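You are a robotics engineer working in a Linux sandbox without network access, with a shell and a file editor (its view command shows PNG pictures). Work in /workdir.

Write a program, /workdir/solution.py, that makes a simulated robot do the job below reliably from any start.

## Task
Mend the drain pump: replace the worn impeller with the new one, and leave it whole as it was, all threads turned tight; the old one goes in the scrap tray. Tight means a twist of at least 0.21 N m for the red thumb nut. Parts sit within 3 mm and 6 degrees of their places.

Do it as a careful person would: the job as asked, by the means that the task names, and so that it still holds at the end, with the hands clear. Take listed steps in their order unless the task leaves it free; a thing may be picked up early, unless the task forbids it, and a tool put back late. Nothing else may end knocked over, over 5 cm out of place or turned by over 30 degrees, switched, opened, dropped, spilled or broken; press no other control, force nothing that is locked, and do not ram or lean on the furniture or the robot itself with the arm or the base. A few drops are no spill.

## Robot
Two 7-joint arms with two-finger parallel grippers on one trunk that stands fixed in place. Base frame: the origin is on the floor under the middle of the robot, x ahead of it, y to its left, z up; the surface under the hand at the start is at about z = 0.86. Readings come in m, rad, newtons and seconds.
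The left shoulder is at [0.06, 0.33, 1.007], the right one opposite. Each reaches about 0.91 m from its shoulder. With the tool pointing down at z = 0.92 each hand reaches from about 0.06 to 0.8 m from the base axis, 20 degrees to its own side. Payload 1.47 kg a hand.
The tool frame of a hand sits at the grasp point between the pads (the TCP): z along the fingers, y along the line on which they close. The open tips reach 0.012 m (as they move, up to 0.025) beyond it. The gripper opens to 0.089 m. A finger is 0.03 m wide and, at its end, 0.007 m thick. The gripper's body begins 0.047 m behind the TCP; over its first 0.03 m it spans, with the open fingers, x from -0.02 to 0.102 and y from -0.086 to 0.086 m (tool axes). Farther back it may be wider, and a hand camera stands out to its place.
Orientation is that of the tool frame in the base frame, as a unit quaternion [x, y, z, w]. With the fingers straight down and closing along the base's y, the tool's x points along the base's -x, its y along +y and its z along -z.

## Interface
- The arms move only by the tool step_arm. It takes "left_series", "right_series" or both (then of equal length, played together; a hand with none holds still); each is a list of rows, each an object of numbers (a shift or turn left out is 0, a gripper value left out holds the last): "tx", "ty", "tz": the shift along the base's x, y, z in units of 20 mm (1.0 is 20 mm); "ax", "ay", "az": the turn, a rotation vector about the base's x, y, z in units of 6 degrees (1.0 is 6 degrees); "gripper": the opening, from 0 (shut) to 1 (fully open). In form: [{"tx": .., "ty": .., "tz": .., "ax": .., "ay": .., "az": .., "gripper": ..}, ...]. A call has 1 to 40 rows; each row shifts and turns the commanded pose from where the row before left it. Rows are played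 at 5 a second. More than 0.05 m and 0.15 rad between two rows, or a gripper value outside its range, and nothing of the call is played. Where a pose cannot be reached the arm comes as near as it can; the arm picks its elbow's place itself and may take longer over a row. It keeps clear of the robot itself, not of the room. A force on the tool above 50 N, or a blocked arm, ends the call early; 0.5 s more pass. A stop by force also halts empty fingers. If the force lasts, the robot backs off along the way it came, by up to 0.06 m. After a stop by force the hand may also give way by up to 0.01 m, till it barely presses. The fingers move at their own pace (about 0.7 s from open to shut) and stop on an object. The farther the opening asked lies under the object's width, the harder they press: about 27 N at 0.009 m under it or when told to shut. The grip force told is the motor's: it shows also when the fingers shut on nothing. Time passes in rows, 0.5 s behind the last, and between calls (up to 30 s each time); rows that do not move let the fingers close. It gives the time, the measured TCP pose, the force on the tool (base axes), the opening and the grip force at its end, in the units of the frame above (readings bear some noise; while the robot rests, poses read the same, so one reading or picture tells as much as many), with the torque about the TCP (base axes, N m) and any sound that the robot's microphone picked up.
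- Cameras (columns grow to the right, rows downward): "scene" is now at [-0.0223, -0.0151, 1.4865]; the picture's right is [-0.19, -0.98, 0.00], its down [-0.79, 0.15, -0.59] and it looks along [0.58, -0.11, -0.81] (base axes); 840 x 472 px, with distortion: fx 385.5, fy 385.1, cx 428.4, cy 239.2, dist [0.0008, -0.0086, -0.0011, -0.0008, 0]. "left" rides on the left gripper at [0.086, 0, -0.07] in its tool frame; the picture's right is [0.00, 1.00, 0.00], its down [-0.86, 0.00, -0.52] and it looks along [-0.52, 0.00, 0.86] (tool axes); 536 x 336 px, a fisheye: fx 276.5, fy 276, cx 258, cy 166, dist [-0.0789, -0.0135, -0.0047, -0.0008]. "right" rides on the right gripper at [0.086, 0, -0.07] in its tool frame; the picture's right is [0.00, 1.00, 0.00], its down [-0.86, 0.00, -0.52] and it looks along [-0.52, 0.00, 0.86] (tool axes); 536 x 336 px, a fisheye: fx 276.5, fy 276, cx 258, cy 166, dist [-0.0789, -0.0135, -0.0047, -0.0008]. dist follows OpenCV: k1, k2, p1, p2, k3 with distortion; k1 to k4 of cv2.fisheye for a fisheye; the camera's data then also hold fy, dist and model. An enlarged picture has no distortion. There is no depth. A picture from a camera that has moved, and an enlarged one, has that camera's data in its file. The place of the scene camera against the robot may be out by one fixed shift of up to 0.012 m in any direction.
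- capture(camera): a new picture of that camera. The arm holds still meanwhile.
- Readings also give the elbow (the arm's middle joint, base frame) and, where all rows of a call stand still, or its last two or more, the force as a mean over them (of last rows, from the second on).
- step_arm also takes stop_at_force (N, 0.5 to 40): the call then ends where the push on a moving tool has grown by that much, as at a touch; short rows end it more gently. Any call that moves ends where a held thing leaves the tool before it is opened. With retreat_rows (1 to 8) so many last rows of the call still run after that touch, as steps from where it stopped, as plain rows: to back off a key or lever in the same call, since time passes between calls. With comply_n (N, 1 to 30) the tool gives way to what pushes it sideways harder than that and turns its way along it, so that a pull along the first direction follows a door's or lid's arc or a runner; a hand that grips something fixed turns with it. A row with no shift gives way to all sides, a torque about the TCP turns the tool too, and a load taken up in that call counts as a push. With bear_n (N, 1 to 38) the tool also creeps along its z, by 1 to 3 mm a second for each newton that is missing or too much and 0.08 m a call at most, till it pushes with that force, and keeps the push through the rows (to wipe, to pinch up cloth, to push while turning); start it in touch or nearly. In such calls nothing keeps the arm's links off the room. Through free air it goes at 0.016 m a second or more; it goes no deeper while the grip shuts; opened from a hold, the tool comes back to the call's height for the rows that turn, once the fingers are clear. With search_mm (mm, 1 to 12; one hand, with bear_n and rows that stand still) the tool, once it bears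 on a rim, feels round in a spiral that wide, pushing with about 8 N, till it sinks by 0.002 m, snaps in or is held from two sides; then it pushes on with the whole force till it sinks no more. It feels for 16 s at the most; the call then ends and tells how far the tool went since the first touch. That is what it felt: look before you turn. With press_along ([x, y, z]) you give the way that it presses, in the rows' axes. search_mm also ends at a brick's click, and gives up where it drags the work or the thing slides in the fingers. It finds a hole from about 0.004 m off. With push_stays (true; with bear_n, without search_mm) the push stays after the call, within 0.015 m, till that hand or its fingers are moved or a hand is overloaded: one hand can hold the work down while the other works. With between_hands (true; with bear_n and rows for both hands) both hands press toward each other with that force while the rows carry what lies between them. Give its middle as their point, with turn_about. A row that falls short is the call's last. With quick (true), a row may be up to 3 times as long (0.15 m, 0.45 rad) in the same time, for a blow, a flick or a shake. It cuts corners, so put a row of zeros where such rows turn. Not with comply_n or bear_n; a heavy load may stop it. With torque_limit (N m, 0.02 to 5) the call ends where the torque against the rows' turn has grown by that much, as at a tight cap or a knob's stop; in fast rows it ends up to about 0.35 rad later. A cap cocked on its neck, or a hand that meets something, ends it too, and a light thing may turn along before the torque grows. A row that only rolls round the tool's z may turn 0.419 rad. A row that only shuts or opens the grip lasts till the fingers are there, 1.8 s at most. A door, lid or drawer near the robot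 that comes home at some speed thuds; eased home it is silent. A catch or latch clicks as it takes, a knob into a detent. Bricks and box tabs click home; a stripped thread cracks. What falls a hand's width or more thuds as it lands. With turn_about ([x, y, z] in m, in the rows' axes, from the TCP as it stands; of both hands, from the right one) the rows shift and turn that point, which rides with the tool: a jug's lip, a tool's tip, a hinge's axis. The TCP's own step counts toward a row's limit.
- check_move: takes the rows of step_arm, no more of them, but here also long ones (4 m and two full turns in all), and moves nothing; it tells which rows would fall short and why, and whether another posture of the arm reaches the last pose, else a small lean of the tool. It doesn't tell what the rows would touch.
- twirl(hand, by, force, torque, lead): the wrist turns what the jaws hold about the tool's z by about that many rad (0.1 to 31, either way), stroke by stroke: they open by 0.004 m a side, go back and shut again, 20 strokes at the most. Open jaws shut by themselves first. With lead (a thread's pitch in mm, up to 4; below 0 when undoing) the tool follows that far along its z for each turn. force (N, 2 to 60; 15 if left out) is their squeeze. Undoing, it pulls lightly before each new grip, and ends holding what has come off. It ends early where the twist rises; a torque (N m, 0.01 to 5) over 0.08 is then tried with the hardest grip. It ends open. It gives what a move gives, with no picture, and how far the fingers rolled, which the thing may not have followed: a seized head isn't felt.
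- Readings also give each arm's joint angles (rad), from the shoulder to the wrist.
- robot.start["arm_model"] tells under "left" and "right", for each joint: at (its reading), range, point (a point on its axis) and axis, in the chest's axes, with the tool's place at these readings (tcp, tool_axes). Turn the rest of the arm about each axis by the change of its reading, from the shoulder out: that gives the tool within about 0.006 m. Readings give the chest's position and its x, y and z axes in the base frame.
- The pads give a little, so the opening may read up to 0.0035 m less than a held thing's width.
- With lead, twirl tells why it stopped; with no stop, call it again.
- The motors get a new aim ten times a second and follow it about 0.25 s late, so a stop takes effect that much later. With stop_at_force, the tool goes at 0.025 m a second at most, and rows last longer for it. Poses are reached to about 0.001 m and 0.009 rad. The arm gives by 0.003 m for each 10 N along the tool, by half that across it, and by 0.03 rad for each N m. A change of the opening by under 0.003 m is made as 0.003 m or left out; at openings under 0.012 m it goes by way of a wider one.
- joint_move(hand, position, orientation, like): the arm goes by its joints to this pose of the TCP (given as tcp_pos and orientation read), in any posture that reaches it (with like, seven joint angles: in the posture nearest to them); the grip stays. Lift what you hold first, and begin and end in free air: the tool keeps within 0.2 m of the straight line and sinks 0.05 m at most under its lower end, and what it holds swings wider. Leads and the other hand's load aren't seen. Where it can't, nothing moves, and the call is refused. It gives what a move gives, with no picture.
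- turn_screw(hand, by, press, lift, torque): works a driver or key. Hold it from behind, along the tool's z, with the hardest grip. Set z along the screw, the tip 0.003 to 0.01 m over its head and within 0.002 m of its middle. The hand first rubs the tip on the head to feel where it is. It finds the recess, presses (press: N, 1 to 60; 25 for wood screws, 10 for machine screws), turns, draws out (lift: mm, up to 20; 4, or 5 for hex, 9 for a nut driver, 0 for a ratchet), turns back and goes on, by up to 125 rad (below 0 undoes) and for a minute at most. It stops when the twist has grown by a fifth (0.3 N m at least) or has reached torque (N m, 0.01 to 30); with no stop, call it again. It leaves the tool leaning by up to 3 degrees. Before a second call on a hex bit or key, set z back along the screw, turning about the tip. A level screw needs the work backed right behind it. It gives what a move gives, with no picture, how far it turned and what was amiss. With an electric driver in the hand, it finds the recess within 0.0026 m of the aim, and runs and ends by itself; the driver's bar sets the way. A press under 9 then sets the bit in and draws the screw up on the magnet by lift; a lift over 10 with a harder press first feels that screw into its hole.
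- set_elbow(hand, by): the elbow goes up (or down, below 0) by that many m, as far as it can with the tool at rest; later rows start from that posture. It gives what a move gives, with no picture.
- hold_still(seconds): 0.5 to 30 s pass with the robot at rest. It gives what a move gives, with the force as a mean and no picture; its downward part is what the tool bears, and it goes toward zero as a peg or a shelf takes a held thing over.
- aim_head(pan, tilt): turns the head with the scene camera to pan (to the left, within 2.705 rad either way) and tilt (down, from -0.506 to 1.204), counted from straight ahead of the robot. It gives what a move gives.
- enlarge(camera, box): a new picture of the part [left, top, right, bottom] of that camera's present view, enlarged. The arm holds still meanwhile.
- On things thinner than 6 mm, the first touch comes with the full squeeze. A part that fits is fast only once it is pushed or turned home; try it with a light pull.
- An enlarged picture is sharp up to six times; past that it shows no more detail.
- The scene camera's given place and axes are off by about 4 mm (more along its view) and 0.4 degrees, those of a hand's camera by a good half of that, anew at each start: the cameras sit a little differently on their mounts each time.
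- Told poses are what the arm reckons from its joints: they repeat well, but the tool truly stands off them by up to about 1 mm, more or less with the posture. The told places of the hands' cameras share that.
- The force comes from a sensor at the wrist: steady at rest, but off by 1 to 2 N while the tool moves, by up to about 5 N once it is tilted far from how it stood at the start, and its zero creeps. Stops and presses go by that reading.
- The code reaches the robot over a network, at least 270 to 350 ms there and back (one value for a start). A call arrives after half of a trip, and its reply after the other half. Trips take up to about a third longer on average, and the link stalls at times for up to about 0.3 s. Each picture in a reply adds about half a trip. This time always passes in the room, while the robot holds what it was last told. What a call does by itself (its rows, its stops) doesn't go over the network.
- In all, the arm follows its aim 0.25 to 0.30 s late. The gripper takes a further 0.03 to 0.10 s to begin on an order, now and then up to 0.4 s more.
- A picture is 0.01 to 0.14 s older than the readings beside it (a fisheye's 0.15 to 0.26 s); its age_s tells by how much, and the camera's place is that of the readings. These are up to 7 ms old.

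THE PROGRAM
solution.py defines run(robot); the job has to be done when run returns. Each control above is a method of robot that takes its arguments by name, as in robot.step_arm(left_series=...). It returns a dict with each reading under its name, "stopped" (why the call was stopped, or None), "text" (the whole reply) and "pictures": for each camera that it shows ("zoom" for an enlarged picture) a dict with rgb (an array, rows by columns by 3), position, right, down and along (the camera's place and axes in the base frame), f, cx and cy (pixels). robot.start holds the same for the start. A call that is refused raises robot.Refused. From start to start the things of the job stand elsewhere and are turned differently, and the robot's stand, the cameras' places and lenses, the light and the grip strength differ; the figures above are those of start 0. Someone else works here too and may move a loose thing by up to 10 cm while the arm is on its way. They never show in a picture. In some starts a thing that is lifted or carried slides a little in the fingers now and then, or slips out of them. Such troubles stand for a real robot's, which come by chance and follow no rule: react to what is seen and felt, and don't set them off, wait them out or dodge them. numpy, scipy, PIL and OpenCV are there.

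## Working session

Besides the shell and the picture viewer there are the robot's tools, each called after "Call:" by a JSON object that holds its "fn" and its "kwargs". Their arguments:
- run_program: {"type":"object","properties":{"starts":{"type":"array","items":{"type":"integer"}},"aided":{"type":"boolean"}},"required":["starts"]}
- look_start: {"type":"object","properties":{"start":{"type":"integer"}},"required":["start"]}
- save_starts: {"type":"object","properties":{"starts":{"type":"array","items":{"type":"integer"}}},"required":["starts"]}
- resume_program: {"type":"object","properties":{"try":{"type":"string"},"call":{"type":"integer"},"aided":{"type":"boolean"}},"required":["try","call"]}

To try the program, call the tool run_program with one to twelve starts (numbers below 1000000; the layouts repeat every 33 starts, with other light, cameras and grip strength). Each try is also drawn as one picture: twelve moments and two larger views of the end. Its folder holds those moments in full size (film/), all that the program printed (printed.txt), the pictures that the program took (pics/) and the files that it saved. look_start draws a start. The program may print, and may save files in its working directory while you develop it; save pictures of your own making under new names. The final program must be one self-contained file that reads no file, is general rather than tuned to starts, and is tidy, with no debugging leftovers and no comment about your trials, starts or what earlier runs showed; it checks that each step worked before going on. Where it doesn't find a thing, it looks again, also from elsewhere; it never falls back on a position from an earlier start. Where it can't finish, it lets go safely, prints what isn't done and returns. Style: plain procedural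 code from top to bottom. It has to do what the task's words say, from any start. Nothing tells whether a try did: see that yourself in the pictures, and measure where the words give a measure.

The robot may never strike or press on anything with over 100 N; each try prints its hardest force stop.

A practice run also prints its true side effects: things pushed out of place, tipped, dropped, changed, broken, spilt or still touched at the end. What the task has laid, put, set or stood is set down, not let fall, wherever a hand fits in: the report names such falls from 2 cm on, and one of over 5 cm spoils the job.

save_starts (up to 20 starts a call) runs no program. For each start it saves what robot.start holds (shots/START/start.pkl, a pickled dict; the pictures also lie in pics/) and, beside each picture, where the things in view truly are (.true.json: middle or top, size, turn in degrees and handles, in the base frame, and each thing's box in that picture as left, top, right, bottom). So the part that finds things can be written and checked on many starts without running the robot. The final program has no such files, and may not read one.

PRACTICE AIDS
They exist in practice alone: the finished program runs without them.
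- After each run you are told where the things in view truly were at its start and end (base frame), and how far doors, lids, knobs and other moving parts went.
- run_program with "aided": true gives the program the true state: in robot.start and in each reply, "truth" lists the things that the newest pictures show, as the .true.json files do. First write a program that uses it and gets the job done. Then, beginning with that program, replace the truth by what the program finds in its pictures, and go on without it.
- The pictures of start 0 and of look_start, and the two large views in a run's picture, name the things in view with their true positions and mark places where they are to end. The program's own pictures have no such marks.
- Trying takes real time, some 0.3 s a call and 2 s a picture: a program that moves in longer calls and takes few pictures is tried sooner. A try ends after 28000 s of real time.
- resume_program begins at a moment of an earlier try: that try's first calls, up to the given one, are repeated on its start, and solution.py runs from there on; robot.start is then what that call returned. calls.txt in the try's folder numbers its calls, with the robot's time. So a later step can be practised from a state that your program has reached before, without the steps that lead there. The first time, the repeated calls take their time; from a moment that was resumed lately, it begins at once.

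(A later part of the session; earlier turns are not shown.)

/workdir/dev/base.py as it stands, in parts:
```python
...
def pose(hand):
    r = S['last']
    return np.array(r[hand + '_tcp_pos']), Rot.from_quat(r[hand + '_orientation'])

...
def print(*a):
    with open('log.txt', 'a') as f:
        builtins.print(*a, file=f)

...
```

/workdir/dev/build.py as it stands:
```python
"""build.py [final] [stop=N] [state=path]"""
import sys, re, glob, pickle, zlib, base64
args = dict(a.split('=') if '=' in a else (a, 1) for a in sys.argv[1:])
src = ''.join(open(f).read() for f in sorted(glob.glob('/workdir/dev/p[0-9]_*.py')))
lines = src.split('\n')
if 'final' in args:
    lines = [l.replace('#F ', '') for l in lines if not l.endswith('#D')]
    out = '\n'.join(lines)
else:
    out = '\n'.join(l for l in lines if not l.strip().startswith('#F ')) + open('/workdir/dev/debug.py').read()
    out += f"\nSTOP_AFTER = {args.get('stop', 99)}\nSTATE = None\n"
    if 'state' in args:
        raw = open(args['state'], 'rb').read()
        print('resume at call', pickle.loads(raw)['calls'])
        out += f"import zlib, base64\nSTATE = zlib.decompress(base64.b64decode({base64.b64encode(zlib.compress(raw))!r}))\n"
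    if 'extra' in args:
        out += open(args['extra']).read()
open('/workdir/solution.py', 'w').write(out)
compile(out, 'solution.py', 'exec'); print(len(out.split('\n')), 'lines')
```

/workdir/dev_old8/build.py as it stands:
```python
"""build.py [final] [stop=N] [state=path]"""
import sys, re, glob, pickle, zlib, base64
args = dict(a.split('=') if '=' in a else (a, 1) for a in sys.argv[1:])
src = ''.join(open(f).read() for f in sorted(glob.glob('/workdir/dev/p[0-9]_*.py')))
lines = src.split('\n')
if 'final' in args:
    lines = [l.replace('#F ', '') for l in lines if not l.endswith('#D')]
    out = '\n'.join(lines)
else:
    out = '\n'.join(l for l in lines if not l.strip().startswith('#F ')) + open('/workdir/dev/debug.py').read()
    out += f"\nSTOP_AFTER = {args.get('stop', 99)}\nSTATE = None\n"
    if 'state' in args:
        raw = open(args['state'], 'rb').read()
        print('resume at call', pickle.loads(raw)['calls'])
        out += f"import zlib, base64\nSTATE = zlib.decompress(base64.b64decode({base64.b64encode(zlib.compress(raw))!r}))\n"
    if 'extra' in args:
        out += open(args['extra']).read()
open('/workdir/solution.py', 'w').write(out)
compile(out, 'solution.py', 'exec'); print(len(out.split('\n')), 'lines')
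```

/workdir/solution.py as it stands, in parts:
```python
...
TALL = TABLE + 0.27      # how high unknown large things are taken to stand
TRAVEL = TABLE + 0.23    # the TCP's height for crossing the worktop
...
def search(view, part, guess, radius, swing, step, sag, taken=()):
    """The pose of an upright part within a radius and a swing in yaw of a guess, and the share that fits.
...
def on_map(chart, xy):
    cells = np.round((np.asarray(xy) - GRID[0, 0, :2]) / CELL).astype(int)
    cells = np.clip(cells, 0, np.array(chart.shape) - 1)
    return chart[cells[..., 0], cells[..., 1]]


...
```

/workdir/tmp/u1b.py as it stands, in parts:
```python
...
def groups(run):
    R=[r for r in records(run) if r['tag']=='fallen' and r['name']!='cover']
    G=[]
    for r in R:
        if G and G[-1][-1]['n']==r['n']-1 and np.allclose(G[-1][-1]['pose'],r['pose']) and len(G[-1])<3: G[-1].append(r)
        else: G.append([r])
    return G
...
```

```bash
cd /workdir; grep -n "roomy" -B25 -A25 dev/p5_motion.py
```

```text
148-    """Whether the arm can come down to a pose from above it."""
149-    way = [job['aim'][hand], over(pose, TRAVEL), lifted(pose, TRAVEL - 0.04 - pose[2, 3]), pose]
150-    rows = [r for start, end in zip(way, way[1:]) for r in rows_between(hand, start, end, 0.06, 0.3)]
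151-    return 'fall short' not in job['robot'].check_move(**{hand + '_series': rows})['text']
152-
153-
154-def go(job, hand, *poses, **options):
155-    """A move through free air that has to arrive, as near as the arm reaches."""
156-    poses = [drawn_in(hand, pose) for pose in poses]
157-    for _ in range(3):
158-        stopped = move(job, hand, *poses, **options)
159-        check_hold(job)
160-        miss = np.linalg.norm(tool_pose(job, hand)[:3, 3] - poses[-1][:3, 3])
161-        if stopped or not 0.003 < miss < 0.02:
162-            break
163-        poses = poses[-1:]
164-    if miss > 0.005:
165-        job['aim'][hand] = tool_pose(job, hand)
166-        raise RuntimeError(f'the {hand} hand did not get where it should')
167-
168-
169-def travel(job, hand, pose, **options):
170-    """Up to a safe height, across, and down to a pose; a long way down it feels for what may have come to stand there."""
171-    way = [job['aim'][hand], pose]
172-    if np.linalg.norm(way[0][:2, 3] - pose[:2, 3]) > 0.02 or abs(wrap(yaw_of(way[0]) - yaw_of(pose))) > 0.2:
173:        roomy = on_map(job['tall'], np.linspace(way[0][:2, 3], pose[:2, 3])).min() > 0.09
174:        height = carry_height(job['held']['name']) if job['held'] else TRAVEL if roomy else TALL + 0.03
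175-        way[1:1] = [lifted(p, height - p[2, 3]) for p in way if p[2, 3] < height - 0.002]
176-    options['stride'] = 0.03 if job['held'] else 0.04
177-    depth = min(way[-2][2, 3], TRAVEL - 0.04) - pose[2, 3]
178-    if depth > 0.03:
179-        go(job, hand, *way[1:-1], lifted(pose, depth), **options)
180-        go(job, hand, pose, stride=0.005, stop_at_force=8)
181-    else:
182-        go(job, hand, *way[1:], **options)
183-
184-
185-def settle(job, hand, pose, tolerance=0.0006):
186-    """Trims the command till the tool is measured at the pose, unless it bears on something."""
187-    for _ in range(4):
188-        miss = (pose - tool_pose(job, hand))[:3, 3]
189-        if max(np.linalg.norm(miss[:2]), abs(miss[2]) / 2) < tolerance or np.linalg.norm(force(job, hand)) > 7:
190-            return
191-        move(job, hand, pose)
192-
193-
194-def stand_aside(job, hand):
195-    """Takes an empty hand up and out of the way, along the worktop's front."""
196-    if job['working'] == hand:
197-        aim = job['aim'][hand]
198-        aim = lifted(aim, max(0, TRAVEL - aim[2, 3]))
199-        go(job, hand, aim, doorway(hand, aim[:2, 3]))
```

```bash
cd /workdir; python - <<'E'
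p='dev/p5_motion.py'
s=open(p).read()
a="        roomy = on_map(job['tall'], np.linspace(way[0][:2, 3], pose[:2, 3])).min() > 0.09\n"
assert a in s
s=s.replace(a,'').replace("else TRAVEL if roomy else TALL + 0.03","else TRAVEL")
open(p,'w').write(s)
E
python dev/build.py final; python tmp/lint.py; cp solution.py tmp/final_v2.py
cp tmp/final_v1.py solution.py
cmp solution.py runs/050_start400/solution.py && echo "solution.py == build of run 050"
diff tmp/final_v1.py tmp/final_v2.py
grep -H "===== end" runs/05[1-8]*/log.txt | cut -c1-110
```

```text
1904 lines
UNDEFINED attempt trouble
Counter({110: 49, 120: 32})
206 128 # tumbled: what differs once it has fallen over. rests: the angles at which it then lies or hangs. waist: where it is then held.
[]
solution.py == build of run 050
206c206
< # tumbled: what differs once it has fallen over. rests: the angles at which it then lies. waist: where it is then held.
---
> # tumbled: what differs once it has fallen over. rests: the angles at which it then lies or hangs. waist: where it is then held.
212c212
<                         rests=(95, 150, 180), waist=0.014, width=0.066, opening=0.084)
---
>                         rests=(63, 95, 150, 180), waist=0.014, width=0.066, opening=0.084)
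1122c1122
<     if not (near_pump and find_fallen(job, 'right', name, pump, 0.07 if name in NUTS else 0.03, on_pump)
---
>     if not (near_pump and find_fallen(job, 'right', name, pump, 0.03 if name == 'cover' else 0.07, on_pump)
1206a1207
>             job['view'] = view
1210a1212,1219
> def cover_is_home(job):
>     """Whether the picture in which it was just inspected shows the cover level and all the way down."""
>     seat = seat_of(job, 'cover')
>     poses = [lifted(seat, height) for height in (0, 0.001, 0.002)]
>     pose = best_of(fit_pose([job['view']], COVER, p, p, [0.0005, 0.0005, 0.002, 0.02, 0.02, 0.01]) for p in poses)[0]
>     return tilt_of(pose) < 0.012 and (pose - seat)[2, 3] < 0.0014
> 
> 
1443,1446c1452,1456
< def rub_in(job, push):
<     """Circles the held part under a push, so that a lip that has caught drops in."""
<     path = [min(0.0016, 0.0003 * k) * heading(k * math.pi / 4) for k in range(19)] + [np.zeros(2)]
<     play(job, 'right', [row([*(b - a), 0]) for a, b in zip(path, path[1:])], bear_n=push)
---
> def rub_in(job, name, extra_push=0):
>     """Circles the gripped part under a push, so that a lip that has caught drops in. The tall cover needs a light one."""
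>     push, radius = (3.5, 0.0028) if name == 'cover' else (8, 0.0016)
>     path = [radius * min(1, 0.19 * k) * heading(k * math.pi / 4) for k in range(19)] + [np.zeros(2)]
>     play(job, 'right', [row([*(b - a), 0]) for a, b in zip(path, path[1:])], bear_n=push + extra_push)
1470c1480
<             rub_in(job, 8 + 2 * retry)
---
>             rub_in(job, name, 2 * retry)
1486a1497,1500
>     check_seat(job, name)
> 
> 
> def check_seat(job, name):
1492a1507,1520
> def close_pump(job):
>     """Puts the cover on, and eases it quite home if its lip has caught on the strainer's foot."""
>     name, part = 'cover', PARTS['cover']
>     put_in(job, name)
>     for _ in range(5):
>         if cover_is_home(job):
>             return
>         reach_down(job, 'right', grasp_pose(job, 'right', name), part['opening'])
>         close_on(job, 'right', name, seat_of(job, name))
>         rub_in(job, name)
>         release(job, 'right', name)
>         check_seat(job, name)
> 
> 
1866c1894
<     steps += [(f'put back the {name}', put_in, name) for name in ('strainer', 'cover')]
---
>     steps += [('put back the strainer', put_in, 'strainer'), ('put back the cover', close_pump)]
runs/051_start408/log.txt:===== end calls=595 t=1261.7 wall=2745
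runs/051_start412/log.txt:===== end calls=632 t=1343.5 wall=3013
runs/051_start413/log.txt:===== end calls=629 t=1321.6 wall=2899
runs/051_start414/log.txt:===== end calls=573 t=1230.0 wall=2800
runs/051_start415/log.txt:===== end calls=567 t=1211.4 wall=2533
runs/051_start416/log.txt:===== end calls=1074 t=2099.0 wall=3876
runs/051_start417/log.txt:===== end calls=567 t=1196.0 wall=2721
runs/051_start418/log.txt:===== end calls=532 t=1115.1 wall=2558
runs/051_start419/log.txt:===== end calls=546 t=1152.4 wall=2660
runs/051_start420/log.txt:===== end calls=554 t=1161.0 wall=2586
runs/051_start421/log.txt:===== end calls=578 t=1233.6 wall=2756
runs/051_start422/log.txt:===== end calls=532 t=1153.8 wall=2671
runs/052_start416/log.txt:===== end calls=337 t=805.0 wall=462
runs/056_start415/log.txt:===== end calls=321 t=807.0 wall=53
runs/057_start408/log.txt:===== end calls=538 t=1075.0 wall=476
runs/058_start408/log.txt:===== end calls=933 t=1810.7 wall=1802
```

```bash
cd /workdir; python - <<'E'
import glob,re,os,collections
d=collections.defaultdict(list)
for f in sorted(glob.glob('runs/0*')):
    n=os.path.basename(f)[:3]
    t=''
    for g in ('log.txt','printed.txt'):
        if os.path.exists(f+'/'+g): t+=open(f+'/'+g,errors='ignore').read()
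    m=re.search(r'===== end calls=(\d+) t=([\d.]+) wall=(\d+)',t)
    d[n].append(tuple(map(float,m.groups())) if m else None)
for n,v in d.items():
    w=[x for x in v if x]
    if w: print(n,len(v),'starts; longest (calls, robot s, wall s):',max(w,key=lambda x:x[2]))
E
for s in runs/050_start4*; do echo $s: $(tail -3 $s/printed.txt | tr '\n' '|' | cut -c1-220); done
grep -nE "open\(|pickle|truth|imwrite|\.save\(" solution.py; python -c "import ast;ast.parse(open('/workdir/solution.py').read());print('parses')"
```

```text
018 2 starts; longest (calls, robot s, wall s): (114.0, 228.8, 351.0)
019 8 starts; longest (calls, robot s, wall s): (177.0, 425.7, 720.0)
021 4 starts; longest (calls, robot s, wall s): (782.0, 1593.5, 3124.0)
026 12 starts; longest (calls, robot s, wall s): (498.0, 1155.1, 1980.0)
027 12 starts; longest (calls, robot s, wall s): (1389.0, 3081.1, 5625.0)
028 12 starts; longest (calls, robot s, wall s): (654.0, 1404.8, 2702.0)
029 12 starts; longest (calls, robot s, wall s): (734.0, 1518.2, 2567.0)
030 12 starts; longest (calls, robot s, wall s): (709.0, 1628.7, 2620.0)
031 11 starts; longest (calls, robot s, wall s): (588.0, 1293.8, 1872.0)
032 12 starts; longest (calls, robot s, wall s): (601.0, 1258.8, 2011.0)
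038 12 starts; longest (calls, robot s, wall s): (831.0, 1999.9, 2338.0)
039 1 starts; longest (calls, robot s, wall s): (322.0, 722.9, 18.0)
040 1 starts; longest (calls, robot s, wall s): (475.0, 1194.7, 1093.0)
041 1 starts; longest (calls, robot s, wall s): (523.0, 1209.6, 494.0)
042 6 starts; longest (calls, robot s, wall s): (608.0, 1547.9, 2574.0)
043 8 starts; longest (calls, robot s, wall s): (820.0, 2011.2, 2930.0)
044 1 starts; longest (calls, robot s, wall s): (562.0, 1309.4, 704.0)
045 1 starts; longest (calls, robot s, wall s): (288.0, 896.2, 474.0)
046 10 starts; longest (calls, robot s, wall s): (921.0, 2416.1, 4408.0)
047 1 starts; longest (calls, robot s, wall s): (664.0, 1684.6, 1229.0)
048 1 starts; longest (calls, robot s, wall s): (671.0, 1783.8, 1200.0)
049 1 starts; longest (calls, robot s, wall s): (756.0, 1998.4, 1876.0)
051 12 starts; longest (calls, robot s, wall s): (1074.0, 2099.0, 3876.0)
052 1 starts; longest (calls, robot s, wall s): (337.0, 805.0, 462.0)
056 1 starts; longest (calls, robot s, wall s): (321.0, 807.0, 53.0)
057 1 starts; longest (calls, robot s, wall s): (538.0, 1075.0, 476.0)
058 1 starts; longest (calls, robot s, wall s): (933.0, 1810.7, 1802.0)
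runs/050_start400: The nuts bear 0.39 and 0.38 N m.|
runs/050_start401: The nuts bear 0.49 and 0.45 N m.|
runs/050_start402: The nuts bear 0.44 and 0.37 N m.|
runs/050_start403: The nuts bear 0.34 and 0.39 N m.|
runs/050_start404: screw on the second nut: the fingers missed the second nut|The nuts bear 0.34 and 0.46 N m.|
runs/050_start405: The nuts bear 0.37 and 0.38 N m.|
runs/050_start406: The nuts bear 0.35 and 0.37 N m.|
runs/050_start407: The nuts bear 0.36 and 0.38 N m.|
runs/050_start408: screw on the second nut: the second nut is no longer there|The nuts bear 0.38 and 0.34 N m.|
runs/050_start409: screw on the second nut: the second nut is no longer there|The nuts bear 0.34 and 0.38 N m.|
runs/050_start410: The nuts bear 0.38 and 0.36 N m.|
runs/050_start411: screw on the second nut: the second nut is no longer there|The nuts bear 0.34 and 0.34 N m.|
parses
```

```bash
cd /workdir; for s in runs/051_start4*; do echo "$s: $(grep -c TROUBLE $s/log.txt)"; grep TROUBLE $s/log.txt | cut -c1-130 | uniq -c | head -4; done; tail -2 runs/051_start416/printed.txt | cut -c1-300; cmp solution.py tmp/final_v1.py && echo same
```

```text
runs/051_start408: 0
runs/051_start412: 0
runs/051_start413: 1
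      1 !!!!! TROUBLE put back the cover the cover is no longer there ['put_in:1505', 'fetch:1413', 'pick_up:1352']
runs/051_start414: 0
runs/051_start415: 2
      1 !!!!! TROUBLE put back the cover the fingers missed the cover ['put_in:1505', 'fetch:1413', 'pick_up:1354', 'close_on:1318']
      1 !!!!! TROUBLE put back the cover the cover is out of reach of the right hand ['put_in:1505', 'fetch:1413', 'pick_up:1346', 'find:1
runs/051_start416: 12
      1 !!!!! TROUBLE put back the strainer the strainer slipped out of the fingers ['put_in:1506', 'lower_into_pump:1472', 'find:1194', '
     11 !!!!! TROUBLE put back the strainer the strainer is not where it seems to be ['recover:1624', 'track_down:1136']
runs/051_start417: 0
runs/051_start418: 0
runs/051_start419: 0
runs/051_start420: 0
runs/051_start421: 1
      1 !!!!! TROUBLE put the worn impeller in the tray the worn impeller does not come out ['scrap_worn:1811', 'take_out:1428', 'draw_out
runs/051_start422: 0
put back the strainer: the strainer is not where it seems to be
Not done: put back the strainer; put back the cover; screw on the first nut; screw on the second nut; tighten the nuts
same
```

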